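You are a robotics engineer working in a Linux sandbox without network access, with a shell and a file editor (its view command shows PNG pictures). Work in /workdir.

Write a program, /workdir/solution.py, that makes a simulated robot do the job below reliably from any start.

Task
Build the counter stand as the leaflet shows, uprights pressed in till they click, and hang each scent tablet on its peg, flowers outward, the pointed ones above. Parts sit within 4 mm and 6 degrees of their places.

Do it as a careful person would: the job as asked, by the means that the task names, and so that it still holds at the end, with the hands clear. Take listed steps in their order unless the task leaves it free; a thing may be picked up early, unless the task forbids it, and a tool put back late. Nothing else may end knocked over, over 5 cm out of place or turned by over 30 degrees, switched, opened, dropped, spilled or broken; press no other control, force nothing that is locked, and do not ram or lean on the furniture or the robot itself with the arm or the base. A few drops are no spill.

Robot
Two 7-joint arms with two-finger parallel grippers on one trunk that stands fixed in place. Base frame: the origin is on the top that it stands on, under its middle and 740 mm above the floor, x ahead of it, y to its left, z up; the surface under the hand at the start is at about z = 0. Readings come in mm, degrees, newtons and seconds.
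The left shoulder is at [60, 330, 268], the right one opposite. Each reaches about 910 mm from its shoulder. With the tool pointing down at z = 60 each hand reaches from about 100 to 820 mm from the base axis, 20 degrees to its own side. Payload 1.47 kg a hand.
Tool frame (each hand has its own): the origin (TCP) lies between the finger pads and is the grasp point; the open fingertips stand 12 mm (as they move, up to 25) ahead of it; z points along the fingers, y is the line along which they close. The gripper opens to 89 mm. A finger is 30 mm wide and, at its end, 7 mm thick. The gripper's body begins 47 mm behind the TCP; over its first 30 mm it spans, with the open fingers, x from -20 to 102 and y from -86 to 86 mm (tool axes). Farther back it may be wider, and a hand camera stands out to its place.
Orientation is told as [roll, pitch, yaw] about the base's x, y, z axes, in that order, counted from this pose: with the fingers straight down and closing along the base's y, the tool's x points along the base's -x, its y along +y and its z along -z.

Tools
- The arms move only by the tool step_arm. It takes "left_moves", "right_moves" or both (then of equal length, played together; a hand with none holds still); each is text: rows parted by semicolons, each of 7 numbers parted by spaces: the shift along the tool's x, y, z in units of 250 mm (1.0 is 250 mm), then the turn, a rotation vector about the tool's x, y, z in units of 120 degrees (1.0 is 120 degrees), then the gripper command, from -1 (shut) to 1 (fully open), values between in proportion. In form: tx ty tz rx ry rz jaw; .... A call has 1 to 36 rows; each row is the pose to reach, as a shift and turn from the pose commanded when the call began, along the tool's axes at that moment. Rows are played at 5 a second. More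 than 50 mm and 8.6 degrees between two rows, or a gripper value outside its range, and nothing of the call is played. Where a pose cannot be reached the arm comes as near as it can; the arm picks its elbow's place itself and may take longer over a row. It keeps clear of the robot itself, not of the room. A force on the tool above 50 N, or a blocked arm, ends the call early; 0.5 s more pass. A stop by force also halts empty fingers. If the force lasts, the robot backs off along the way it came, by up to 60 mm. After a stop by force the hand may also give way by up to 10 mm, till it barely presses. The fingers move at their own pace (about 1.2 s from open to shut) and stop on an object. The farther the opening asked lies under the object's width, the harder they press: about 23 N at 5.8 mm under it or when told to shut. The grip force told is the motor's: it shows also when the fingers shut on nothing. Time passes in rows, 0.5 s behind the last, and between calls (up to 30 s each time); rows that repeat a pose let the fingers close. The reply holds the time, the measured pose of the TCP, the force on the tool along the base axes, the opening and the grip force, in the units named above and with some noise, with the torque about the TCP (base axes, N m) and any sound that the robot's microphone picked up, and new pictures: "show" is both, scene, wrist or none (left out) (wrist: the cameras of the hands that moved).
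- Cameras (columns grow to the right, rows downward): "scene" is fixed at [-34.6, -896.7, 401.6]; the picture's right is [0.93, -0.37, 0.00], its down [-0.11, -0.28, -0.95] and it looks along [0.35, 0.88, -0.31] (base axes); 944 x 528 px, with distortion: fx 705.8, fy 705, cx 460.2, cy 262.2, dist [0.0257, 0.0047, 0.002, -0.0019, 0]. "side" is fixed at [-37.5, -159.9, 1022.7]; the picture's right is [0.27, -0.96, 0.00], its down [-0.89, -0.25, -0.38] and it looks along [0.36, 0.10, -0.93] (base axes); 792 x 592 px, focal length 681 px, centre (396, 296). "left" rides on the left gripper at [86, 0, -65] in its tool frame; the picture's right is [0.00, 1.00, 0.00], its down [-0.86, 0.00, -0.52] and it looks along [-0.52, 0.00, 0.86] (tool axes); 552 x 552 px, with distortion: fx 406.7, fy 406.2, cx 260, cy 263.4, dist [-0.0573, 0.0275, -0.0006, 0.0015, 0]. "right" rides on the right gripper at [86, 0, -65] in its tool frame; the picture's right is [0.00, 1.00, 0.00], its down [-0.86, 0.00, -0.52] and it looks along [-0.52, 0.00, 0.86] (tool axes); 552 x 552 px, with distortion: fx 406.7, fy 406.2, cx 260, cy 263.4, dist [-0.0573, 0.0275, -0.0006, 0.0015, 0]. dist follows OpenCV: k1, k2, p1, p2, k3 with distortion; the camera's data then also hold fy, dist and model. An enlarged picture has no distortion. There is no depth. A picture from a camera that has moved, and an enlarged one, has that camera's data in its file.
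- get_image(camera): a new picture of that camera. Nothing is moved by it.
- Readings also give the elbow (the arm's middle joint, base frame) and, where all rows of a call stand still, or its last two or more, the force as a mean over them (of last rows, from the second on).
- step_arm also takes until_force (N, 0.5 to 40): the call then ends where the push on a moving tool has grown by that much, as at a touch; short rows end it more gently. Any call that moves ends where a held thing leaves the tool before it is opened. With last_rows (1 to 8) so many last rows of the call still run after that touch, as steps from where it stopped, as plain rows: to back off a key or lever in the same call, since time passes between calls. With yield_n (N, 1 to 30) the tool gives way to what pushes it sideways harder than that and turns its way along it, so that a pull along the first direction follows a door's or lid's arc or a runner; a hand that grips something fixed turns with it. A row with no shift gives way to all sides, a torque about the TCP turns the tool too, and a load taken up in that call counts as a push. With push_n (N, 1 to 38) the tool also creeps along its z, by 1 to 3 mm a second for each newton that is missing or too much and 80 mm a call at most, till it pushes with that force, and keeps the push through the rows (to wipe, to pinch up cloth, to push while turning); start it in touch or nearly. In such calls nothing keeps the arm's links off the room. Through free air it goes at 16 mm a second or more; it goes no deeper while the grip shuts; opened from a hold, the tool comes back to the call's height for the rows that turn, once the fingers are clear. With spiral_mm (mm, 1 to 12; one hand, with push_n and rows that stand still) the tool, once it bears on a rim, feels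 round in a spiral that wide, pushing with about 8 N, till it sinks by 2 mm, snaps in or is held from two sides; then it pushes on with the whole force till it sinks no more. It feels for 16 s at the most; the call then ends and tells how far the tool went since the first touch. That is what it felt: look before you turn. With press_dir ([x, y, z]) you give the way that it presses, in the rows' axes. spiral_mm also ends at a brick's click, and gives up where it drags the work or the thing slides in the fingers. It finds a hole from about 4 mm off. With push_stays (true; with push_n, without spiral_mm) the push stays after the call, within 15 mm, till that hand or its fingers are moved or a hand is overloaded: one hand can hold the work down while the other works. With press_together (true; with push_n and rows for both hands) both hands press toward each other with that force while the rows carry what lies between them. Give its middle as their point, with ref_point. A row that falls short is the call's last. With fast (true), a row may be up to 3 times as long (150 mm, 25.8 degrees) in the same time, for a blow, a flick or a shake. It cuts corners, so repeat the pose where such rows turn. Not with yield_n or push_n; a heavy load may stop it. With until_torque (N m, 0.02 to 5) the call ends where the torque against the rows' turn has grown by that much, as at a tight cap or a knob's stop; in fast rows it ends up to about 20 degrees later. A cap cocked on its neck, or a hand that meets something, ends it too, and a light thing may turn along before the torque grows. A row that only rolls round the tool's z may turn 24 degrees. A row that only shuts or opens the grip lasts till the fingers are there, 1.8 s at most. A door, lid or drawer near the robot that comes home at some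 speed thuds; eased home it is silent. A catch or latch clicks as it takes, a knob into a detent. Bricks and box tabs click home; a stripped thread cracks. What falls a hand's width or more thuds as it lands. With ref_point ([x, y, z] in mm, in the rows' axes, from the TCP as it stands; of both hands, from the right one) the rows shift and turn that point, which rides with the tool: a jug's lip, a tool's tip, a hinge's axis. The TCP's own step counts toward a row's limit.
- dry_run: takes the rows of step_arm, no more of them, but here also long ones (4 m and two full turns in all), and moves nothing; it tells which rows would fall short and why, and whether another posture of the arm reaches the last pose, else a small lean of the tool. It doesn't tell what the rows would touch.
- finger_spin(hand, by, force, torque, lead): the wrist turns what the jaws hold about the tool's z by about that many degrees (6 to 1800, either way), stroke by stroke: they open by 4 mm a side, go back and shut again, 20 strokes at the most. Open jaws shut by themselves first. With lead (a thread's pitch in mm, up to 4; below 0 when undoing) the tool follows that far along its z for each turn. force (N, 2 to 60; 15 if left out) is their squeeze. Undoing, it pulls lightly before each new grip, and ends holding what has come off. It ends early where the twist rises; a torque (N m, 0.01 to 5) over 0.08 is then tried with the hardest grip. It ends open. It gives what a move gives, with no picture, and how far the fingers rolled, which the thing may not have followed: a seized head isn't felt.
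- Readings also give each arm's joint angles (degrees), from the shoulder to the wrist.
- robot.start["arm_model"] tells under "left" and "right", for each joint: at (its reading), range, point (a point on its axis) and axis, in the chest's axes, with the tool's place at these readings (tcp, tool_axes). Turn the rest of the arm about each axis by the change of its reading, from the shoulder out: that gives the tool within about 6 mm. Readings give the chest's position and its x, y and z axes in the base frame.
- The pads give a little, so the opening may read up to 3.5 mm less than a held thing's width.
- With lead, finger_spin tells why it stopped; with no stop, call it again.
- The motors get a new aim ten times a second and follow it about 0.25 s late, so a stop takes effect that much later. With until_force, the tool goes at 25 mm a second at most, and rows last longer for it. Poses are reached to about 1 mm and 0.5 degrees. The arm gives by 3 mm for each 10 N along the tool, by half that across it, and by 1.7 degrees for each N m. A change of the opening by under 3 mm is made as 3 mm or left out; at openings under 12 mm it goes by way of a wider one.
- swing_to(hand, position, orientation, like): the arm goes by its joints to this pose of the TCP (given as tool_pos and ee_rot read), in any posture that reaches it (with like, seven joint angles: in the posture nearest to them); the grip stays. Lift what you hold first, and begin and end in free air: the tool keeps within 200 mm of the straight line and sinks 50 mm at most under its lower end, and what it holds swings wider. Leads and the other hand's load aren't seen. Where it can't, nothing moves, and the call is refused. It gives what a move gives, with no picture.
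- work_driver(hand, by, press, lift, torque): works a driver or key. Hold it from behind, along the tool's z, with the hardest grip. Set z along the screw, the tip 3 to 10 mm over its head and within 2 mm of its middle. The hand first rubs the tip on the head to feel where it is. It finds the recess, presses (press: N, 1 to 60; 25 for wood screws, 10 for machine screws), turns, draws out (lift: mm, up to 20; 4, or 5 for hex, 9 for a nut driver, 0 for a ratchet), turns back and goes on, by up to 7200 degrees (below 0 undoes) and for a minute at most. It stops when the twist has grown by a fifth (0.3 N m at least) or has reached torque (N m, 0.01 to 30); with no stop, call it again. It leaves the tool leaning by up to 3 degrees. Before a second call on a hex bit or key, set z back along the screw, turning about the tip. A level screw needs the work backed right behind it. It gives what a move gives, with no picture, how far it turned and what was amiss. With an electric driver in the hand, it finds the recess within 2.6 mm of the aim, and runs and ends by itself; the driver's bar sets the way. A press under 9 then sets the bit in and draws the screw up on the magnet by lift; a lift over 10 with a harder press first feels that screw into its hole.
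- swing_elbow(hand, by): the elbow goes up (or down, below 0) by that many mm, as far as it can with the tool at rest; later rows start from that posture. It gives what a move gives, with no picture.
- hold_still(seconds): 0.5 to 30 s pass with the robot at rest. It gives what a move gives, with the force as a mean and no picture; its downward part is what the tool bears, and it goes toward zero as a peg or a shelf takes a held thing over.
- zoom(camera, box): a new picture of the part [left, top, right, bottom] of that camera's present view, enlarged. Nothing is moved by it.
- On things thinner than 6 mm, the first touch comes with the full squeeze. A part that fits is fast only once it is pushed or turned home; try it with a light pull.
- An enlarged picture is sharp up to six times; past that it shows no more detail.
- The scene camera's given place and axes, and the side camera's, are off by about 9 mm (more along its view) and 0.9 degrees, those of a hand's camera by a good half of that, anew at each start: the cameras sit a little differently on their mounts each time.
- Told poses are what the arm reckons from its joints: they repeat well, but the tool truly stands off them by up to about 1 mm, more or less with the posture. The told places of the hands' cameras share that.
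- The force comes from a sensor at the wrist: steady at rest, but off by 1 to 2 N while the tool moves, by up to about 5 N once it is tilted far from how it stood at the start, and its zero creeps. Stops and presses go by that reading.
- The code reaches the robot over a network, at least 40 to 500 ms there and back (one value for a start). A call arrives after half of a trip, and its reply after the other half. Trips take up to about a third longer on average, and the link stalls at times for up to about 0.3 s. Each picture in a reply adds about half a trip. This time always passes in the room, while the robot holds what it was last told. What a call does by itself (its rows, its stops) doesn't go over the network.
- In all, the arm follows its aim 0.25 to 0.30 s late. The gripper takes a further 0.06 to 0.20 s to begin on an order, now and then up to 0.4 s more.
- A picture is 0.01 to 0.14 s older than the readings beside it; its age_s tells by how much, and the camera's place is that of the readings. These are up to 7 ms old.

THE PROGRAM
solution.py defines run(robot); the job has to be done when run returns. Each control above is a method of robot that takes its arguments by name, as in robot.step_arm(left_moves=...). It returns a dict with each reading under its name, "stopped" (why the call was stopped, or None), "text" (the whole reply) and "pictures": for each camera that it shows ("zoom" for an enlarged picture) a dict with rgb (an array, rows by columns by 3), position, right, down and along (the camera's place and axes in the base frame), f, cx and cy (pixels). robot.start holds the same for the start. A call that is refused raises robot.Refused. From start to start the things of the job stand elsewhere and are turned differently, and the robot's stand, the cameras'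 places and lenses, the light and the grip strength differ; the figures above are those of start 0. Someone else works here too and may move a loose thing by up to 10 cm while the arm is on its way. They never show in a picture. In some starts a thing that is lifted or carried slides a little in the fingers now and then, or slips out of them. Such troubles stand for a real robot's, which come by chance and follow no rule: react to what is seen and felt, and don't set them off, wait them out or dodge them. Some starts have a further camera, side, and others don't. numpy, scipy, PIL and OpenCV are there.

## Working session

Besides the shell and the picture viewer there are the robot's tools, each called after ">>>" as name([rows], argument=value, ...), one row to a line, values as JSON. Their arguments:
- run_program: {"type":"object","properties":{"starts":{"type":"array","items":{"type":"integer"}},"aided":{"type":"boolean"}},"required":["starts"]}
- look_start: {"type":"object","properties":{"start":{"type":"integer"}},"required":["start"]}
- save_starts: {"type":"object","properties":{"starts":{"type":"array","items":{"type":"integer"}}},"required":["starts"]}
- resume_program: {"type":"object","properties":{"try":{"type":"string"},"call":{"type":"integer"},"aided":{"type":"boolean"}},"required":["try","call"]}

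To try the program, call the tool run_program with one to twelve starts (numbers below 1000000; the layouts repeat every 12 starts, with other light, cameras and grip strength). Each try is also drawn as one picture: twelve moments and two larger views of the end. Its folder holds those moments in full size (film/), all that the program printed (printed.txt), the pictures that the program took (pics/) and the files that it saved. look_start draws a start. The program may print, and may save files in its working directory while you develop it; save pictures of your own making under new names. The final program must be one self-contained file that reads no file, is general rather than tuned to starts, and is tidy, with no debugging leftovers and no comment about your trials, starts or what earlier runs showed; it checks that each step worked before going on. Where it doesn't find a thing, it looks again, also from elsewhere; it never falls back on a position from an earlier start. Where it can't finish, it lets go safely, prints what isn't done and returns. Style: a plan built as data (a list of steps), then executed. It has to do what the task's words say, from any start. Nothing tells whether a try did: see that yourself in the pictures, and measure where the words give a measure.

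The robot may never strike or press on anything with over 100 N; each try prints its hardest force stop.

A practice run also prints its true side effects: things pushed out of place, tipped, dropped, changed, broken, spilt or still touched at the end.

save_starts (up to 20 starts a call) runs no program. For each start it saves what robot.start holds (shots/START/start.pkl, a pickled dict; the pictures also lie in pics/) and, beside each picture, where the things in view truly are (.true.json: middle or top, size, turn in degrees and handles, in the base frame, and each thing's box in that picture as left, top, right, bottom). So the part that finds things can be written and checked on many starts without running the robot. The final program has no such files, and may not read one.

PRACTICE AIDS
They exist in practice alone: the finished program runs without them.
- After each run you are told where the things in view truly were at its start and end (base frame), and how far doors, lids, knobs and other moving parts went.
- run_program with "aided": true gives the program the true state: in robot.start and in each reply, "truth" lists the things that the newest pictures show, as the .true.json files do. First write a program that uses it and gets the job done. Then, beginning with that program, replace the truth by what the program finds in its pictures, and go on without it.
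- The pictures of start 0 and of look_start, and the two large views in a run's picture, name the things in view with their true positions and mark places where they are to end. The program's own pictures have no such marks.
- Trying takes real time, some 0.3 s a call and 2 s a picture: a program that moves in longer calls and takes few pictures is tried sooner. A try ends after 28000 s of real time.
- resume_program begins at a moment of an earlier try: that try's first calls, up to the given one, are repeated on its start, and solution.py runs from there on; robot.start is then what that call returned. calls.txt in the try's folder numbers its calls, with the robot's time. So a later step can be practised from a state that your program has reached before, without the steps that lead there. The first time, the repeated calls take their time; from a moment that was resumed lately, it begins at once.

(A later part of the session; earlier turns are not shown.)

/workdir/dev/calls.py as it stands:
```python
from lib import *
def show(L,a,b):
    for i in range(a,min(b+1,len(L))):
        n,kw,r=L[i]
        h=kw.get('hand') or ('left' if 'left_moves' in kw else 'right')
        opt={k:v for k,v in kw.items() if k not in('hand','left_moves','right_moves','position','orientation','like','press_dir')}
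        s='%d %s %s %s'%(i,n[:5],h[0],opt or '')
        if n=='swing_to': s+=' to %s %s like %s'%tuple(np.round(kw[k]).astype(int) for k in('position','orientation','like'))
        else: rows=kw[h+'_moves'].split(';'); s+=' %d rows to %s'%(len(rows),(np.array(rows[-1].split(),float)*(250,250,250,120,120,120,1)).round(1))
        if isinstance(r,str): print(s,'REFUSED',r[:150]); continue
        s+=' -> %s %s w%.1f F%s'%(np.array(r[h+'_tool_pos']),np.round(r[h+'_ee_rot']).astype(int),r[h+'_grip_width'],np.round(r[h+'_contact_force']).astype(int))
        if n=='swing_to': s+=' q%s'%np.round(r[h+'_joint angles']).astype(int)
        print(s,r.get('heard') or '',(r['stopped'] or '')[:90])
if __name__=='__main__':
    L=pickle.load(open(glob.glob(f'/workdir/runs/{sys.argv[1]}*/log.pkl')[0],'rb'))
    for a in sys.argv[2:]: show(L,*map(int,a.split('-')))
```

>>> run_program(starts=[128,129,130,131,132,133,134,135], aided=true)

```text
start 128: the program ran to its end; ended at 843 s after 393 calls; force stops 0; side effects: none; picture: runs/020_start128/film.png
truly, at the start (base frame, mm): marble stand base middle [360.0, 74.0, 12.0], turned -94.0 degrees; plain peg rail middle [167.0, 55.0, 11.0], turned 112.0 degrees; arched scent tablet middle [348.0, -266.0, 37.0], turned -107.0 degrees; arched scent tablet middle [265.0, -170.0, 37.0], turned -107.0 degrees; arched scent tablet middle [418.0, -216.0, 37.0], turned -107.0 degrees; arched scent tablet middle [296.0, -250.0, 37.0], turned -107.0 degrees; slotted peg rail middle [489.0, 63.0, 11.0], turned -88.0 degrees; pointed scent tablet middle [246.0, -235.0, 37.0], turned -107.0 degrees; pointed scent tablet middle [399.0, -281.0, 37.0], turned -107.0 degrees; pointed scent tablet middle [316.0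, -185.0, 37.0], turned -107.0 degrees; pointed scent tablet middle [368.0, -201.0, 37.0], turned -107.0 degrees; header sign middle [364.0, 360.0, 31.0], turned -82.0 degrees; short upright middle [504.0, 341.0, 65.0], turned -68.0 degrees; short upright middle [525.0, 289.0, 65.0], turned -68.0 degrees; tall upright middle [550.0, 360.0, 107.0], turned -68.0 degrees; tall upright middle [571.0, 308.0, 107.0], turned -68.0 degrees
truly, at the end (base frame, mm): marble stand base middle [360.0, 74.0, 12.0], turned -94.0 degrees; plain peg rail middle [335.0, 76.0, 113.0], turned -94.0 degrees; arched scent tablet middle [337.0, 168.0, 89.0], turned -94.0 degrees; arched scent tablet middle [333.0, 107.0, 89.0], turned -94.0 degrees; arched scent tablet middle [329.0, 45.0, 89.0], turned -94.0 degrees; arched scent tablet middle [324.0, -17.0, 89.0], turned -94.0 degrees; slotted peg rail middle [389.0, 72.0, 197.0], turned -94.0 degrees; pointed scent tablet middle [391.0, 165.0, 173.0], turned -94.0 degrees; pointed scent tablet middle [386.0, 103.0, 173.0], turned -94.0 degrees; pointed scent tablet middle [382.0, 42.0, 173.0], turned -94.0 degrees; pointed scent tablet middle [378.0, -20.0, 173.0], turned -95.0 degrees; header sign middle [402.0, 71.0, 224.0], turned -94.0 degrees; short upright middle [339.0, -63.0, 65.0], turned -122.0 degrees; short upright middle [357.0, 212.0, 65.0], turned -102.0 degrees; tall upright middle [393.0, -67.0, 107.0], turned -99.0 degrees; tall upright middle [411.0, 209.0, 107.0], turned -126.0 degrees
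[24]    swing off [-51.4   1.   32.5  97.2  -2.6  83.6   3.9] [ 17.4   0.  -17.7  -0.2   0.6   0.1  -0.5]
[95]    swing off [  5.   -1.8   0.1 112.5  -0.2  69.1  59.1] [ 15.3  -0.  -15.   -0.   -0.2  -0.    0.4]
[126]    swing off [ 54.7   1.5  -0.1 112.5  -0.   66.   74.8] [-25.4  -0.1  25.5   0.3  -0.6  -0.1   0.4]
[369] mount the header sign: its corner didn't go into the slot
[393] The stand is built and the tablets are hung.
[393] robot time 842.8 cpu 166

start 129: the program ran to its end; ended at 804 s after 306 calls; force stops 1, the hardest at 73 N; side effects: stand rail0 is still touched; picture: runs/020_start129/film.png
truly, at the start (base frame, mm): marble stand base middle [383.0, -17.0, 12.0], turned -93.0 degrees; plain peg rail middle [150.0, -20.0, 11.0], turned 117.0 degrees; arched scent tablet middle [399.0, -313.0, 37.0], turned -97.0 degrees; arched scent tablet middle [301.0, -232.0, 37.0], turned -97.0 degrees; arched scent tablet middle [460.0, -252.0, 37.0], turned -97.0 degrees; arched scent tablet middle [345.0, -306.0, 37.0], turned -97.0 degrees; slotted peg rail middle [608.0, 169.0, 11.0], turned 79.0 degrees; pointed scent tablet middle [293.0, -299.0, 37.0], turned -97.0 degrees; pointed scent tablet middle [451.0, -320.0, 37.0], turned -97.0 degrees; pointed scent tablet middle [354.0, -239.0, 37.0], turned -97.0 degrees; pointed scent tablet middle [408.0, -246.0, 37.0], turned -97.0 degrees; header sign middle [290.0, 236.0, 31.0], turned -104.0 degrees; short upright middle [382.0, 290.0, 65.0], turned -96.0 degrees; short upright middle [377.0, 234.0, 65.0], turned -96.0 degrees; tall upright middle [432.0, 285.0, 107.0], turned -96.0 degrees; tall upright middle [426.0, 229.0, 107.0], turned -96.0 degrees
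truly, at the end (base frame, mm): marble stand base middle [336.0, -114.0, 12.0], turned -149.0 degrees; plain peg rail middle [197.0, -58.0, 173.0], turned -91.0 degrees; arched scent tablet middle [373.0, -350.0, 37.0], turned -72.0 degrees; arched scent tablet middle [246.0, -322.0, 37.0], turned -72.0 degrees; arched scent tablet middle [398.0, -271.0, 37.0], turned -72.0 degrees; arched scent tablet middle [322.0, -367.0, 37.0], turned -72.0 degrees; slotted peg rail middle [608.0, 169.0, 11.0], turned 79.0 degrees; pointed scent tablet middle [271.0, -385.0, 37.0], turned -72.0 degrees; pointed scent tablet middle [424.0, -334.0, 37.0], turned -72.0 degrees; pointed scent tablet middle [296.0, -305.0, 37.0], turned -72.0 degrees; pointed scent tablet middle [347.0, -287.0, 37.0], turned -72.0 degrees; header sign middle [290.0, 236.0, 31.0], turned -104.0 degrees; short upright middle [211.0, -174.0, 65.0], turned -158.0 degrees; short upright middle [449.0, -33.0, 65.0], turned 170.0 degrees; tall upright middle [476.0, -80.0, 107.0], turned -174.0 degrees; tall upright middle [239.0, -220.0, 107.0], turned -132.0 degrees
[52]    swing off [-73.9  -1.9  29.   98.    1.5  84.4  83.7] [-15.5  -0.5  15.    0.1   0.7  -0.1  -0.3]
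[155] mount the plain rail: the rail didn't go over the tenons
[164] mount the plain rail: the rail didn't go over the tenons
[166] mount the plain rail: the stand may have been moved
[180] mount the plain rail: the rail didn't go over the tenons
[189] mount the plain rail: the rail didn't go over the tenons
[216] mount the plain rail: the rail didn't go over the tenons
[225] mount the plain rail: the rail didn't go over the tenons
[227] mount the plain rail: the stand may have been moved
[264]    swing off [ 71.5   1.3  -0.  117.    0.   61.7 -18.4] [-18.3   0.1  18.6  -0.1  -0.8   0.3   0.8]
[277] mount the plain rail: it couldn't be set down
[284] mount the plain rail: it couldn't be set down
[288] mount the plain rail: the hand was stopped on its way
[293] mount the plain rail: it sits otherwise than was planned for
[295] take the hands away: there is no way to set it down
[296] take the hands away: there is no way to set it down
[297] take the hands away: there is no way to set it down
[298] take the hands away: there is no way to set it down
[299] take the hands away: there is no way to set it down
[300] take the hands away: there is no way to set it down
[301] take the hands away: there is no way to set it down
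[302] take the hands away: there is no way to set it down
[303] take the hands away: there is no way to set it down
[304] take the hands away: there is no way to set it down
[305] take the hands away: there is no way to set it down
[306] take the hands away: there is no way to set it down
[306] Not done: mount the plain rail. Not in place: plain rail, slotted rail, pink arched tablet, yellow arched tablet, blue arched tablet, green arched tablet, purple pointed tablet, green pointed tablet, pink pointed tablet, yellow po
[306] robot time 803.9 cpu 207

start 130: the program ran to its end; ended at 990 s after 427 calls; force stops 0; side effects: none; picture: runs/020_start130/film.png
truly, at the start (base frame, mm): marble stand base middle [369.0, 73.0, 12.0], turned -90.0 degrees; plain peg rail middle [173.0, 107.0, 11.0], turned 58.0 degrees; arched scent tablet middle [269.0, -219.0, 37.0], turned -78.0 degrees; arched scent tablet middle [149.0, -176.0, 37.0], turned -78.0 degrees; arched scent tablet middle [306.0, -141.0, 37.0], turned -78.0 degrees; arched scent tablet middle [216.0, -231.0, 37.0], turned -78.0 degrees; slotted peg rail middle [475.0, 85.0, 11.0], turned -87.0 degrees; pointed scent tablet middle [164.0, -242.0, 37.0], turned -78.0 degrees; pointed scent tablet middle [320.0, -208.0, 37.0], turned -78.0 degrees; pointed scent tablet middle [201.0, -164.0, 37.0], turned -78.0 degrees; pointed scent tablet middle [254.0, -153.0, 37.0], turned -78.0 degrees; header sign middle [327.0, 349.0, 31.0], turned -77.0 degrees; short upright middle [506.0, 344.0, 65.0], turned -70.0 degrees; short upright middle [525.0, 291.0, 65.0], turned -70.0 degrees; tall upright middle [553.0, 361.0, 107.0], turned -70.0 degrees; tall upright middle [572.0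, 309.0, 107.0], turned -70.0 degrees
truly, at the end (base frame, mm): marble stand base middle [368.0, 74.0, 12.0], turned -90.0 degrees; plain peg rail middle [343.0, 74.0, 113.0], turned -91.0 degrees; arched scent tablet middle [338.0, 166.0, 89.0], turned -91.0 degrees; arched scent tablet middle [338.0, 104.0, 89.0], turned -90.0 degrees; arched scent tablet middle [338.0, 43.0, 89.0], turned -90.0 degrees; arched scent tablet middle [338.0, -20.0, 89.0], turned -91.0 degrees; slotted peg rail middle [396.0, 74.0, 197.0], turned -90.0 degrees; pointed scent tablet middle [393.0, 167.0, 174.0], turned -90.0 degrees; pointed scent tablet middle [392.0, 105.0, 174.0], turned -90.0 degrees; pointed scent tablet middle [391.0, 43.0, 174.0], turned -90.0 degrees; pointed scent tablet middle [390.0, -19.0, 174.0], turned -90.0 degrees; header sign middle [409.0, 74.0, 224.0], turned -90.0 degrees; short upright middle [357.0, 212.0, 65.0], turned -154.0 degrees; short upright middle [355.0, -64.0, 65.0], turned -102.0 degrees; tall upright middle [409.0, -65.0, 107.0], turned -107.0 degrees; tall upright middle [411.0, 211.0, 107.0], turned -124.0 degrees
[427] The stand is built and the tablets are hung.
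[427] robot time 989.6 cpu 164

start 131: the program ran to its end; ended at 1047 s after 443 calls; force stops 0; side effects: none; picture: runs/020_start131/film.png
truly, at the start (base frame, mm): marble stand base middle [363.0, 89.0, 12.0], turned -89.0 degrees; plain peg rail middle [189.0, 117.0, 11.0], turned 113.0 degrees; arched scent tablet middle [255.0, -202.0, 37.0], turned -94.0 degrees; arched scent tablet middle [153.0, -127.0, 37.0], turned -94.0 degrees; arched scent tablet middle [312.0, -137.0, 37.0], turned -94.0 degrees; arched scent tablet middle [201.0, -198.0, 37.0], turned -94.0 degrees; slotted peg rail middle [470.0, 78.0, 11.0], turned -92.0 degrees; pointed scent tablet middle [148.0, -195.0, 37.0], turned -94.0 degrees; pointed scent tablet middle [308.0, -205.0, 37.0], turned -94.0 degrees; pointed scent tablet middle [206.0, -130.0, 37.0], turned -94.0 degrees; pointed scent tablet middle [260.0, -134.0, 37.0], turned -94.0 degrees; header sign middle [221.0, 354.0, 31.0], turned -117.0 degrees; short upright middle [495.0, 363.0, 65.0], turned -112.0 degrees; short upright middle [474.0, 312.0, 65.0], turned -112.0 degrees; tall upright middle [541.0, 345.0, 107.0], turned -112.0 degrees; tall upright middle [520.0, 293.0, 107.0], turned -112.0 degrees
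truly, at the end (base frame, mm): marble stand base middle [363.0, 89.0, 12.0], turned -89.0 degrees; plain peg rail middle [338.0, 89.0, 113.0], turned -89.0 degrees; arched scent tablet middle [333.0, 181.0, 89.0], turned -89.0 degrees; arched scent tablet middle [333.0, 119.0, 89.0], turned -90.0 degrees; arched scent tablet middle [334.0, 57.0, 89.0], turned -90.0 degrees; arched scent tablet middle [334.0, -5.0, 89.0], turned -90.0 degrees; slotted peg rail middle [392.0, 89.0, 197.0], turned -89.0 degrees; pointed scent tablet middle [385.0, 182.0, 174.0], turned -89.0 degrees; pointed scent tablet middle [385.0, 120.0, 174.0], turned -89.0 degrees; pointed scent tablet middle [386.0, 58.0, 174.0], turned -89.0 degrees; pointed scent tablet middle [387.0, -4.0, 174.0], turned -89.0 degrees; header sign middle [404.0, 90.0, 224.0], turned 91.0 degrees; short upright middle [353.0, -49.0, 65.0], turned -160.0 degrees; short upright middle [349.0, 226.0, 65.0], turned -19.0 degrees; tall upright middle [407.0, -49.0, 107.0], turned -180.0 degrees; tall upright middle [403.0, 227.0, 107.0], turned -153.0 degrees
[126]    swing off [ 51.9  -0.    0.5 106.1  -0.   74.   29.2] [-27.9   0.2  28.1  -0.3   0.    0.2   0.2]
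[127]    swing off [ 51.9   1.2   0.5 112.9  -0.   65.9  29.2] [-27.9   0.2  28.    0.   -0.5  -0.1   0.5]
[244]    swing off [  3.7  -0.3  18.1 109.7  -7.9  67.7 -63.8] [ 15.8   0.3 -15.8  -0.3  -0.    0.3  -0. ]
[282] mount the purple pointed tablet: it isn't where it was
[292] mount the purple pointed tablet: no grasp was found that leads to its place
[299] mount the purple pointed tablet: no grasp was found that leads to its place
[311] mount the purple pointed tablet: it stands otherwise than was planned for
[443] The stand is built and the tablets are hung.
[443] robot time 1046.9 cpu 270

start 132: the program ran to its end; ended at 1079 s after 491 calls; force stops 0; side effects: none; picture: runs/020_start132/film.png
truly, at the start (base frame, mm): marble stand base middle [354.0, -73.0, 12.0], turned -87.0 degrees; plain peg rail middle [145.0, -10.0, 11.0], turned -81.0 degrees; arched scent tablet middle [266.0, -389.0, 37.0], turned -99.0 degrees; arched scent tablet middle [171.0, -305.0, 37.0], turned -99.0 degrees; arched scent tablet middle [329.0, -330.0, 37.0], turned -99.0 degrees; arched scent tablet middle [212.0, -381.0, 37.0], turned -99.0 degrees; slotted peg rail middle [527.0, 99.0, 11.0], turned -78.0 degrees; pointed scent tablet middle [160.0, -373.0, 37.0], turned -99.0 degrees; pointed scent tablet middle [318.0, -398.0, 37.0], turned -99.0 degrees; pointed scent tablet middle [223.0, -314.0, 37.0], turned -99.0 degrees; pointed scent tablet middle [276.0, -322.0, 37.0], turned -99.0 degrees; header sign middle [214.0, 229.0, 31.0], turned -112.0 degrees; short upright middle [341.0, 262.0, 65.0], turned -93.0 degrees; short upright middle [338.0, 206.0, 65.0], turned -93.0 degrees; tall upright middle [390.0, 259.0, 107.0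], turned -93.0 degrees; tall upright middle [388.0, 203.0, 107.0], turned -93.0 degrees
truly, at the end (base frame, mm): marble stand base middle [354.0, -73.0, 12.0], turned -87.0 degrees; plain peg rail middle [329.0, -74.0, 113.0], turned -87.0 degrees; arched scent tablet middle [320.0, 19.0, 89.0], turned -87.0 degrees; arched scent tablet middle [321.0, -43.0, 89.0], turned -87.0 degrees; arched scent tablet middle [325.0, -105.0, 89.0], turned -87.0 degrees; arched scent tablet middle [327.0, -167.0, 89.0], turned -87.0 degrees; slotted peg rail middle [383.0, -71.0, 197.0], turned -87.0 degrees; pointed scent tablet middle [376.0, 22.0, 173.0], turned -87.0 degrees; pointed scent tablet middle [378.0, -40.0, 173.0], turned -87.0 degrees; pointed scent tablet middle [382.0, -102.0, 173.0], turned -87.0 degrees; pointed scent tablet middle [382.0, -164.0, 173.0], turned -88.0 degrees; header sign middle [396.0, -70.0, 224.0], turned -87.0 degrees; short upright middle [336.0, 65.0, 65.0], turned -143.0 degrees; short upright middle [349.0, -211.0, 65.0], turned 177.0 degrees; tall upright middle [390.0, 67.0, 107.0], turned -120.0 degrees; tall upright middle [403.0, -209.0, 107.0], turned -102.0 degrees
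[428]    swing off [-78.2  -2.2  29.   75.    1.6 102.5  82.2] [-17.7  -0.9  16.5   0.3   1.2  -0.2  -0.7]
[491] The stand is built and the tablets are hung.
[491] robot time 1079.2 cpu 178

start 133: the program ran to its end; ended at 1182 s after 541 calls; force stops 0; side effects: none; picture: runs/020_start133/film.png
truly, at the start (base frame, mm): marble stand base middle [271.0, 79.0, 12.0], turned -113.0 degrees; plain peg rail middle [93.0, 68.0, 11.0], turned -85.0 degrees; arched scent tablet middle [397.0, -239.0, 37.0], turned -75.0 degrees; arched scent tablet middle [276.0, -202.0, 37.0], turned -75.0 degrees; arched scent tablet middle [430.0, -160.0, 37.0], turned -75.0 degrees; arched scent tablet middle [345.0, -254.0, 37.0], turned -75.0 degrees; slotted peg rail middle [462.0, 143.0, 11.0], turned -89.0 degrees; pointed scent tablet middle [293.0, -267.0, 37.0], turned -75.0 degrees; pointed scent tablet middle [448.0, -226.0, 37.0], turned -75.0 degrees; pointed scent tablet middle [327.0, -188.0, 37.0], turned -75.0 degrees; pointed scent tablet middle [379.0, -174.0, 37.0], turned -75.0 degrees; header sign middle [194.0, 337.0, 31.0], turned -58.0 degrees; short upright middle [326.0, 393.0, 65.0], turned -104.0 degrees; short upright middle [313.0, 339.0, 65.0], turned -104.0 degrees; tall upright middle [375.0, 381.0, 107.0], turned -104.0 degrees; tall upright middle [361.0, 327.0, 107.0], turned -104.0 degrees
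truly, at the end (base frame, mm): marble stand base middle [271.0, 79.0, 12.0], turned -113.0 degrees; plain peg rail middle [248.0, 89.0, 113.0], turned -113.0 degrees; arched scent tablet middle [281.0, 176.0, 89.0], turned -114.0 degrees; arched scent tablet middle [257.0, 119.0, 89.0], turned -114.0 degrees; arched scent tablet middle [232.0, 62.0, 89.0], turned -113.0 degrees; arched scent tablet middle [207.0, 5.0, 89.0], turned -114.0 degrees; slotted peg rail middle [298.0, 68.0, 197.0], turned -113.0 degrees; pointed scent tablet middle [331.0, 155.0, 173.0], turned -113.0 degrees; pointed scent tablet middle [307.0, 98.0, 173.0], turned -113.0 degrees; pointed scent tablet middle [282.0, 41.0, 173.0], turned -113.0 degrees; pointed scent tablet middle [258.0, -16.0, 173.0], turned -113.0 degrees; header sign middle [308.0, 64.0, 224.0], turned -113.0 degrees; short upright middle [205.0, -43.0, 65.0], turned -146.0 degrees; short upright middle [315.0, 211.0, 65.0], turned 138.0 degrees; tall upright middle [364.0, 189.0, 107.0], turned -121.0 degrees; tall upright middle [255.0, -64.0, 107.0], turned -147.0 degrees
[193] mount the pink arched tablet: it sits otherwise than was planned for
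[302]    swing off [-79.4  -2.   29.6  75.    1.4 102.5  89.9] [-16.5  -0.7  15.5   0.    1.   -0.   -0.5]
[422] look the stand over: the header sign is 7.9 mm and 4.7 degrees off
[427] look the stand over: it stands otherwise than was planned for
[439] look the stand over: it stands otherwise than was planned for
[457] look the stand over: it stands otherwise than was planned for
[476] look the stand over: it stands otherwise than was planned for
[480]    swing off [ 111.8   -0.   -39.3   40.4   -7.4  127.7 -137.6] [-20.    0.9  19.1  -1.5   0.7   0.8  -0.6]
[495] look the stand over: it stands otherwise than was planned for
[514] look the stand over: it sits otherwise than was planned for
[541] The stand is built and the tablets are hung.
[541] robot time 1181.8 cpu 183

start 134: the program ran to its end; ended at 1167 s after 440 calls; force stops 0; side effects: none; picture: runs/020_start134/film.png
truly, at the start (base frame, mm): marble stand base middle [360.0, -24.0, 12.0], turned -86.0 degrees; plain peg rail middle [157.0, 8.0, 11.0], turned -112.0 degrees; arched scent tablet middle [373.0, -340.0, 37.0], turned -80.0 degrees; arched scent tablet middle [256.0, -291.0, 37.0], turned -80.0 degrees; arched scent tablet middle [414.0, -264.0, 37.0], turned -80.0 degrees; arched scent tablet middle [320.0, -349.0, 37.0], turned -80.0 degrees; slotted peg rail middle [540.0, 192.0, 11.0], turned 80.0 degrees; pointed scent tablet middle [267.0, -358.0, 37.0], turned -80.0 degrees; pointed scent tablet middle [425.0, -331.0, 37.0], turned -80.0 degrees; pointed scent tablet middle [308.0, -282.0, 37.0], turned -80.0 degrees; pointed scent tablet middle [361.0, -273.0, 37.0], turned -80.0 degrees; header sign middle [194.0, 248.0, 31.0], turned -103.0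 degrees; short upright middle [395.0, 242.0, 65.0], turned -97.0 degrees; short upright middle [388.0, 186.0, 65.0], turned -97.0 degrees; tall upright middle [445.0, 236.0, 107.0], turned -97.0 degrees; tall upright middle [438.0, 180.0, 107.0], turned -97.0 degrees
truly, at the end (base frame, mm): marble stand base middle [360.0, -24.0, 12.0], turned -86.0 degrees; plain peg rail middle [335.0, -26.0, 113.0], turned -86.0 degrees; arched scent tablet middle [324.0, 67.0, 89.0], turned -86.0 degrees; arched scent tablet middle [327.0, 5.0, 89.0], turned -86.0 degrees; arched scent tablet middle [332.0, -57.0, 89.0], turned -87.0 degrees; arched scent tablet middle [336.0, -119.0, 89.0], turned -86.0 degrees; slotted peg rail middle [388.0, -22.0, 197.0], turned -86.0 degrees; pointed scent tablet middle [377.0, 71.0, 173.0], turned -86.0 degrees; pointed scent tablet middle [382.0, 9.0, 173.0], turned -86.0 degrees; pointed scent tablet middle [386.0, -53.0, 173.0], turned -86.0 degrees; pointed scent tablet middle [390.0, -115.0, 173.0], turned -86.0 degrees; header sign middle [401.0, -20.0, 224.0], turned -86.0 degrees; short upright middle [358.0, -162.0, 65.0], turned -143.0 degrees; short upright middle [338.0, 113.0, 65.0], turned -118.0 degrees; tall upright middle [392.0, 117.0, 107.0], turned -107.0 degrees; tall upright middle [411.0, -159.0, 107.0], turned -130.0 degrees
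[221]    swing off [-111.7    3.    49.1   98.7    2.1   83.1   75.3] [ 16.7  -0.6 -17.3  -0.1   1.1   0.2  -0.6]
[440] The stand is built and the tablets are hung.
[440] robot time 1166.8 cpu 167

start 135: the program ran to its end; ended at 908 s after 421 calls; force stops 0; side effects: none; picture: runs/020_start135/film.png
truly, at the start (base frame, mm): marble stand base middle [414.0, -17.0, 12.0], turned -96.0 degrees; plain peg rail middle [222.0, -10.0, 11.0], turned -120.0 degrees; arched scent tablet middle [345.0, -352.0, 37.0], turned -105.0 degrees; arched scent tablet middle [260.0, -258.0, 37.0], turned -105.0 degrees; arched scent tablet middle [414.0, -300.0, 37.0], turned -105.0 degrees; arched scent tablet middle [293.0, -338.0, 37.0], turned -105.0 degrees; slotted peg rail middle [559.0, 169.0, 11.0], turned 102.0 degrees; pointed scent tablet middle [242.0, -324.0, 37.0], turned -105.0 degrees; pointed scent tablet middle [396.0, -366.0, 37.0], turned -105.0 degrees; pointed scent tablet middle [311.0, -272.0, 37.0], turned -105.0 degrees; pointed scent tablet middle [363.0, -286.0, 37.0], turned -105.0 degrees; header sign middle [276.0, 276.0, 31.0], turned -87.0 degrees; short upright middle [378.0, 277.0, 65.0], turned -100.0 degrees; short upright middle [369.0, 222.0, 65.0], turned -100.0 degrees; tall upright middle [428.0, 269.0, 107.0], turned -100.0 degrees; tall upright middle [418.0, 214.0, 107.0], turned -100.0 degrees
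truly, at the end (base frame, mm): marble stand base middle [414.0, -17.0, 12.0], turned -96.0 degrees; plain peg rail middle [389.0, -14.0, 113.0], turned -96.0 degrees; arched scent tablet middle [393.0, 78.0, 89.0], turned -96.0 degrees; arched scent tablet middle [387.0, 17.0, 89.0], turned -96.0 degrees; arched scent tablet middle [382.0, -45.0, 89.0], turned -96.0 degrees; arched scent tablet middle [375.0, -107.0, 89.0], turned -96.0 degrees; slotted peg rail middle [443.0, -19.0, 197.0], turned -96.0 degrees; pointed scent tablet middle [449.0, 74.0, 173.0], turned -96.0 degrees; pointed scent tablet middle [442.0, 12.0, 173.0], turned -96.0 degrees; pointed scent tablet middle [437.0, -50.0, 173.0], turned -96.0 degrees; pointed scent tablet middle [430.0, -111.0, 173.0], turned -96.0 degrees; header sign middle [455.0, -20.0, 224.0], turned -96.0 degrees; short upright middle [388.0, -153.0, 65.0], turned 163.0 degrees; short upright middle [416.0, 122.0, 65.0], turned -110.0 degrees; tall upright middle [470.0, 116.0, 107.0], turned -117.0 degrees; tall upright middle [442.0, -158.0, 107.0], turned -87.0 degrees
[52]    swing off [-73.5  -2.3  29.5  98.6   1.7  84.    6.5] [-15.2  -0.7  14.6   0.2   0.8  -0.   -0.8]
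[338] mount the yellow pointed tablet: the hand was stopped on its way
[339] the yellow pointed tablet has slipped from the fingers
[418]    swing off [ 12.    1.4  18.8  98.1 -15.   80.1 -47. ] [ 33.3  -0.1 -33.8   0.2   0.8  -0.4  -0.8]
[421] The stand is built and the tablets are hung.
[421] robot time 908.3 cpu 184
```

View /workdir/runs/020_start129/film.png

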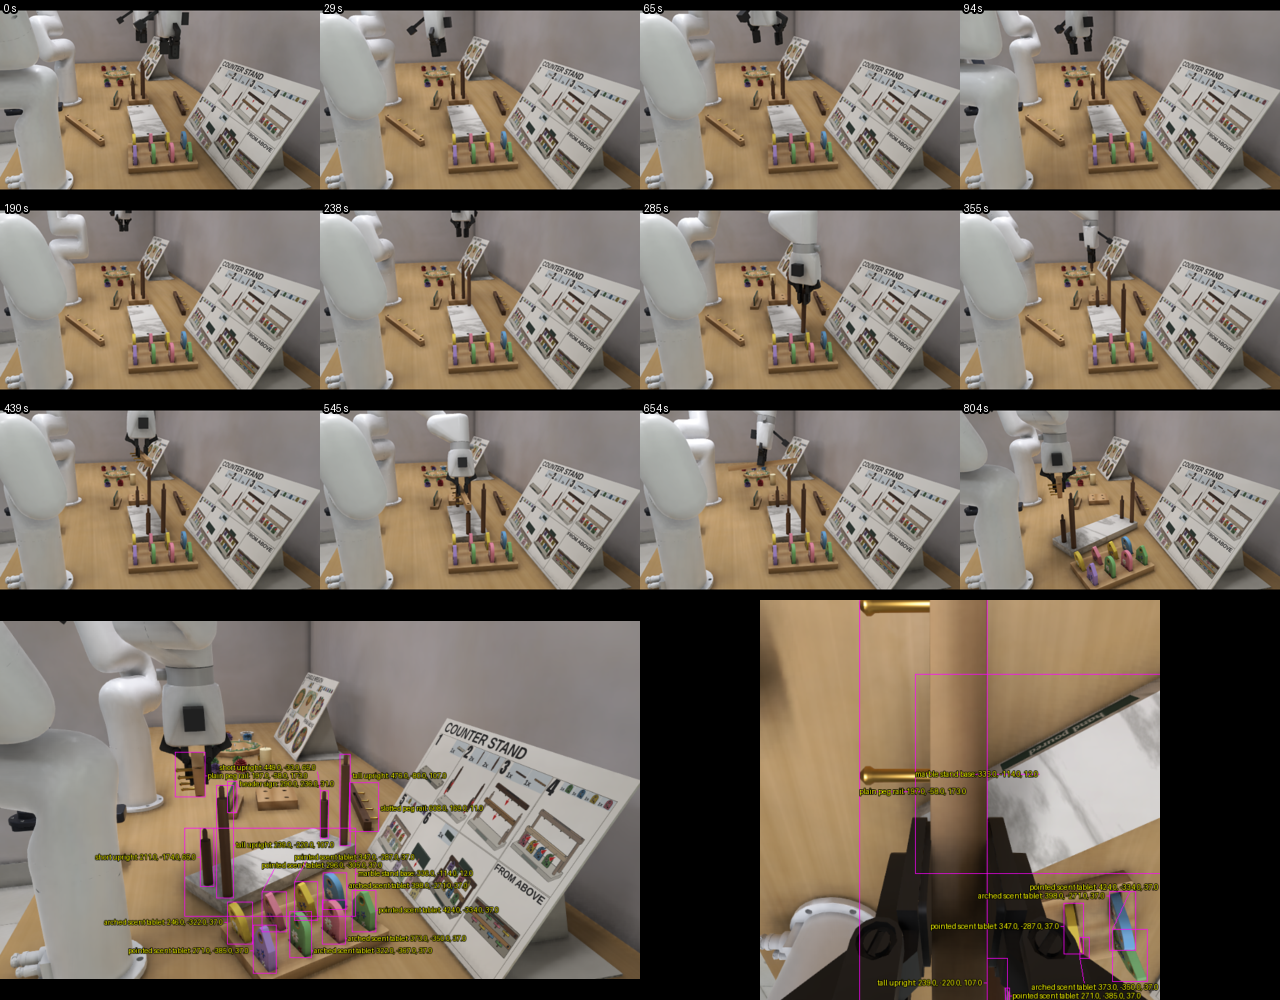

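```bash
cd /workdir; export OMP_NUM_THREADS=1; cat dev/tr.py; python3 dev/tr.py 020_start129 base 1-306; python3 dev/calls.py 020_start129 136-157 | cut -c1-210
```

```text
# tr.py RUN word a-b : truth of things with that word, when it changes
from lib import *
L=pickle.load(open(glob.glob(f'/workdir/runs/{sys.argv[1]}*/log.pkl')[0],'rb')); a,b=map(int,sys.argv[3].split('-')); last=None
for i in range(a,min(b+1,len(L))):
    r=L[i][2]
    if isinstance(r,dict) and r['pictures']:
        T=[(t['centre'],t['yaw'],t['foot_top_z']) for t in r.get('truth') or [] if sys.argv[2] in t['name']]
        if T and T!=last: print(i,T); last=T
7 [([383.0, -17.0, 12.0], -93.0, [0.0, 24.0])]
275 [([406.0, -37.0, 12.0], -89.0, [0.0, 24.0])]
282 [([280.0, -138.0, 12.0], -141.0, [0.0, 24.0])]
293 [([336.0, -114.0, 12.0], -149.0, [0.0, 24.0])]
136 step_ l  1 rows to [ 0.  -0.   0.1  0.   0.   0.  -1. ] -> [ 366.8 -155.5   78.8] [  1   0 154] w16.0 F[-1  0  1]  
137 step_ l  2 rows to [ 0.   0.   0.   0.   0.   0.  -0.3] -> [ 367.1 -154.8   78.9] [  1   0 154] w29.7 F[0 0 1]  
138 step_ l  14 rows to [   0.2    0.2 -188.    -0.    -0.    -0.    -0.3] -> [ 368.3 -152.4  266.4] [  1   0 154] w29.7 F[0 0 1]  
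139 step_ l {'show': 'wrist'} 1 rows to [ 0.   0.   0.   0.   0.   0.  -0.3] -> [ 368.6 -152.3  266.5] [  1   0 154] w29.7 F[0 0 1]  
140 step_ l  2 rows to [ 0.   0.   0.   0.   0.   0.  -0.1] -> [ 368.6 -152.3  266.5] [  1   0 154] w39.5 F[0 0 1]  
141 swing l  to [138 -29 168] [  0   0 117] like [ 78 -15   0 143   0  52  14] -> [138.1 -29.3 168.1] [  0   0 116] w39.5 F[0 0 1] q[ 78 -15   0 144   0  52  14]  
142 step_ l {'show': 'wrist'} 1 rows to [ 0.   0.   0.   0.   0.   0.  -0.1] -> [137.9 -29.7 168. ] [  0   0 116] w39.5 F[0 0 1]  
143 step_ l  5 rows to [ -1.1  -0.6 110.4  -0.   -0.2  -0.2  -0.1] -> [138.4 -28.1  57.4] [  0   0 117] w39.5 F[0 0 1]  
144 step_ l {'show': 'wrist'} 1 rows to [ 0.   0.   0.   0.   0.   0.  -0.1] -> [138.1 -28.   57.2] [  0   0 117] w39.5 F[0 0 1]  
145 step_ l {'until_force': 8} 7 rows to [ 0.9 -0.7 27.6  0.3  0.4 -0.2 -0.1] -> [138.8 -28.9  29.6] [  0   0 117] w39.5 F[0 0 1]  
146 step_ l  2 rows to [ 0.  0.  0.  0.  0.  0. -1.] -> [138.7 -28.7  29.9] [  0   0 117] w17.9 F[0 0 1]  
147 step_ l {'until_force': 25} 7 rows to [  0.   0. -35.   0.   0.   0.  -1.] -> [138.8 -29.2  64.9] [  0   0 117] w17.9 F[0 0 0]  
148 step_ l  5 rows to [   0.1    0.1 -110.     0.     0.     0.    -1. ] -> [138.2 -28.3 175.3] [  0   0 117] w17.9 F[0 0 0]  
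149 swing l  to [372 -19 297] [  0   0 -93] like [ 48  -2   0 108   0  74 136] -> [372.3 -19.1 296.8] [  0   0 -93] w17.9 F[0 0 0] q[ 51  -2  -3 108   0  74 136]  
150 step_ l {'show': 'wrist'} 1 rows to [ 0.  0.  0.  0.  0.  0. -1.] -> [372.  -19.3 296.8] [  0   0 -93] w17.9 F[0 0 0]  
151 step_ l  5 rows to [  2.3  -0.5 110.5  -0.1   0.   -0.4  -1. ] -> [371.5 -17.5 186.6] [  0   0 -92] w17.9 F[0 0 0]  
152 step_ l {'until_force': 8.0} 6 rows to [-0.  0. 30.  0.  0.  0. -1.] -> [371.6 -17.5 156.1] [  0   0 -92] w17.9 F[0 0 0]  
153 step_ l {'show': 'wrist'} 1 rows to [ 0.  0.  0.  0.  0.  0. -1.] -> [371.7 -17.6 156.4] [  0   0 -92] w17.9 F[0 0 0]  
154 step_ l {'until_force': 8.0} 1 rows to [ 0.1  0.   0.3  0.3 -0.2  0.1 -1. ] -> [371.8 -17.4 156. ] [  0   0 -92] w17.9 F[0 0 0]  
155 step_ l {'until_force': 10, 'yield_n': 2} 15 rows to [-0.  0. 28.  0.  0.  0. -1.] -> [371.3 -15.6 146.8] [  0   0 -92] w17.9 F[ 0  1 -1]  stopped in row 8 (left hand): the force on the tool changed by as m
156 step_ l  6 rows to [ 0.  0.  0.  0.  0.  0. -1.] -> [371.4 -15.7 147.1] [  0   0 -92] w17.9 F[ 0  2 -1]  
157 step_ l  12 rows to [  -3.9    0.5 -150.1   -0.1   -0.     0.2   -1. ] -> [371.8 -19.3 297.6] [  0   0 -92] w17.9 F[0 0 0]  
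```

```bash
cd /workdir; export OMP_NUM_THREADS=1; python3 dev/tr.py 020_start129 "plain" 1-306; python3 dev/tr.py 020_start129 "short" 100-230;  python3 dev/t40.py 020_start129:144 020_start129:150 020_start129:153; python3 dev/calls.py 020_start129 164-164 180-180 189-189 216-216 225-225 | cut -c1-210
```

```text
7 [([150.0, -20.0, 11.0], 117.0, [0.0, 22.0])]
150 [([359.0, -20.0, 278.0], -93.0, [266.0, 289.0])]
153 [([359.0, -18.0, 137.0], -92.0, [125.0, 149.0])]
159 [([360.0, -18.0, 277.0], -92.0, [266.0, 288.0])]
162 [([358.0, -18.0, 137.0], -92.0, [126.0, 149.0])]
169 [([318.0, 65.0, 261.0], -59.0, [233.0, 289.0])]
171 [([285.0, -71.0, 259.0], 21.0, [227.0, 291.0])]
173 [([344.0, -118.0, 261.0], 61.0, [231.0, 291.0])]
175 [([358.0, -18.0, 276.0], -93.0, [265.0, 287.0])]
178 [([358.0, -17.0, 136.0], -93.0, [125.0, 148.0])]
184 [([357.0, -18.0, 277.0], -93.0, [265.0, 288.0])]
187 [([358.0, -18.0, 137.0], -93.0, [125.0, 148.0])]
194 [([320.0, 400.0, 60.0], -135.0, [48.0, 71.0])]
199 [([320.0, 399.0, 11.0], -135.0, [0.0, 22.0])]
211 [([357.0, -17.0, 277.0], -93.0, [266.0, 288.0])]
214 [([358.0, -18.0, 137.0], -92.0, [126.0, 148.0])]
220 [([357.0, -18.0, 277.0], -93.0, [266.0, 288.0])]
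223 [([359.0, -17.0, 136.0], -93.0, [125.0, 148.0])]
230 [([325.0, 125.0, 322.0], -73.0, [290.0, 353.0])]
232 [([265.0, -5.0, 256.0], -13.0, [226.0, 285.0])]
234 [([246.0, -185.0, 418.0], 47.0, [388.0, 449.0])]
238 [([310.0, 437.0, 537.0], 34.0, [432.0, 641.0])]
241 [([330.0, 312.0, 410.0], 1.0, [353.0, 466.0])]
243 [([119.0, 170.0, 576.0], -24.0, [558.0, 595.0])]
245 [([262.0, 36.0, 426.0], 29.0, [316.0, 536.0])]
249 [([197.0, 120.0, 60.0], -90.0, [45.0, 75.0])]
254 [([197.0, 120.0, 11.0], -90.0, [0.0, 22.0])]
275 [([380.0, -98.0, 62.0], -45.0, [50.0, 73.0])]
282 [([200.0, -150.0, 62.0], -88.0, [43.0, 81.0])]
293 [([200.0, -52.0, 76.0], -91.0, [0.0, 151.0])]
101 [([382.0, 290.0, 65.0], -96.0, [8.0, 122.0]), ([377.0, 234.0, 65.0], -96.0, [8.0, 122.0])]
107 [([382.0, 290.0, 65.0], -96.0, [8.0, 122.0]), ([378.0, 119.0, 231.0], -134.0, [173.0, 288.0])]
110 [([382.0, 290.0, 65.0], -96.0, [8.0, 122.0]), ([379.0, 118.0, 86.0], -134.0, [29.0, 143.0])]
116 [([382.0, 290.0, 65.0], -96.0, [8.0, 122.0]), ([377.0, 122.0, 65.0], -133.0, [8.0, 122.0])]
128 [([365.0, -156.0, 230.0], -99.0, [173.0, 287.0]), ([377.0, 122.0, 65.0], -133.0, [8.0, 122.0])]
131 [([366.0, -156.0, 86.0], -99.0, [29.0, 143.0]), ([377.0, 122.0, 65.0], -133.0, [8.0, 122.0])]
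139 [([365.0, -154.0, 65.0], -101.0, [8.0, 122.0]), ([377.0, 122.0, 65.0], -133.0, [8.0, 122.0])]
144 plain rail score 0.89 tint 0.67 share 0.71 [138.19 -29.08   0.62] yaw 116.74 tilt 0.08 -> [138.93 -28.46   0.61] yaw 116.76 tilt 0.09 [0.97 0.03]
    truth plain peg rail [150.0, -20.0, 11.0] 117.0 [0.0, 22.0]
150 grip score 0.96 tint 0.83 share 0.39 [-1.81 -0.01 -0.53] [-0.04 -0.07  0.19]
150 grip score 0.96 tint 0.83 share 0.39 [-1.82  0.04 -0.58] [-0.19 -0.05  0.2 ]
150 base score 1.00 tint 0.97 share 0.27 [-0.66  0.32 -0.09] [0.   0.   0.03]
153 grip score 0.98 tint 0.81 share 0.39 [-0.02  0.02 -0.02] [-0.06 -0.    0.  ]
153 grip score 0.98 tint 0.81 share 0.39 [-0.02  0.04 -0.04] [-0.11  0.    0.  ]
153 base score 1.00 tint 0.99 share 0.40 [-0.37  0.05 -0.22] [-0.03  0.    0.07]
164 step_ l {'until_force': 10, 'yield_n': 2} 15 rows to [-0.   0.1 28.   0.   0.   0.  -1. ] -> [371.3 -15.9 146.8] [  0   0 -92] w17.9 F[-1  1  0]  stopped in row 9 (left hand): the force on the tool changed 
180 step_ l {'until_force': 10, 'yield_n': 2} 15 rows to [ 0.   0.1 28.   0.   0.   0.  -1. ] -> [372.  -16.9 149.1] [  0   0 -92] w17.9 F[-1  0  0]  stopped in row 8 (left hand): the force on the tool changed 
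189 step_ l {'until_force': 10, 'yield_n': 2} 14 rows to [ 0.   0.1 28.   0.   0.   0.  -1. ] -> [371.4 -15.9 146.5] [  0   0 -92] w17.9 F[-1  0  0]  stopped in row 8 (left hand): the force on the tool changed 
216 step_ l {'until_force': 10, 'yield_n': 2} 15 rows to [ 7.1  0.  27.1  0.   0.   0.  -1. ] -> [371.8 -17.6 149.7] [  0 -15 -92] w17.9 F[-1  1  0]  stopped in row 8 (left hand): the force on the tool changed 
225 step_ l {'until_force': 10, 'yield_n': 2} 14 rows to [ 7.1  0.1 27.1  0.   0.   0.  -1. ] -> [371.5 -17.5 149.5] [  0 -15 -92] w17.9 F[0 2 0]  stopped in row 7 (left hand): the force on the tool changed by 
```

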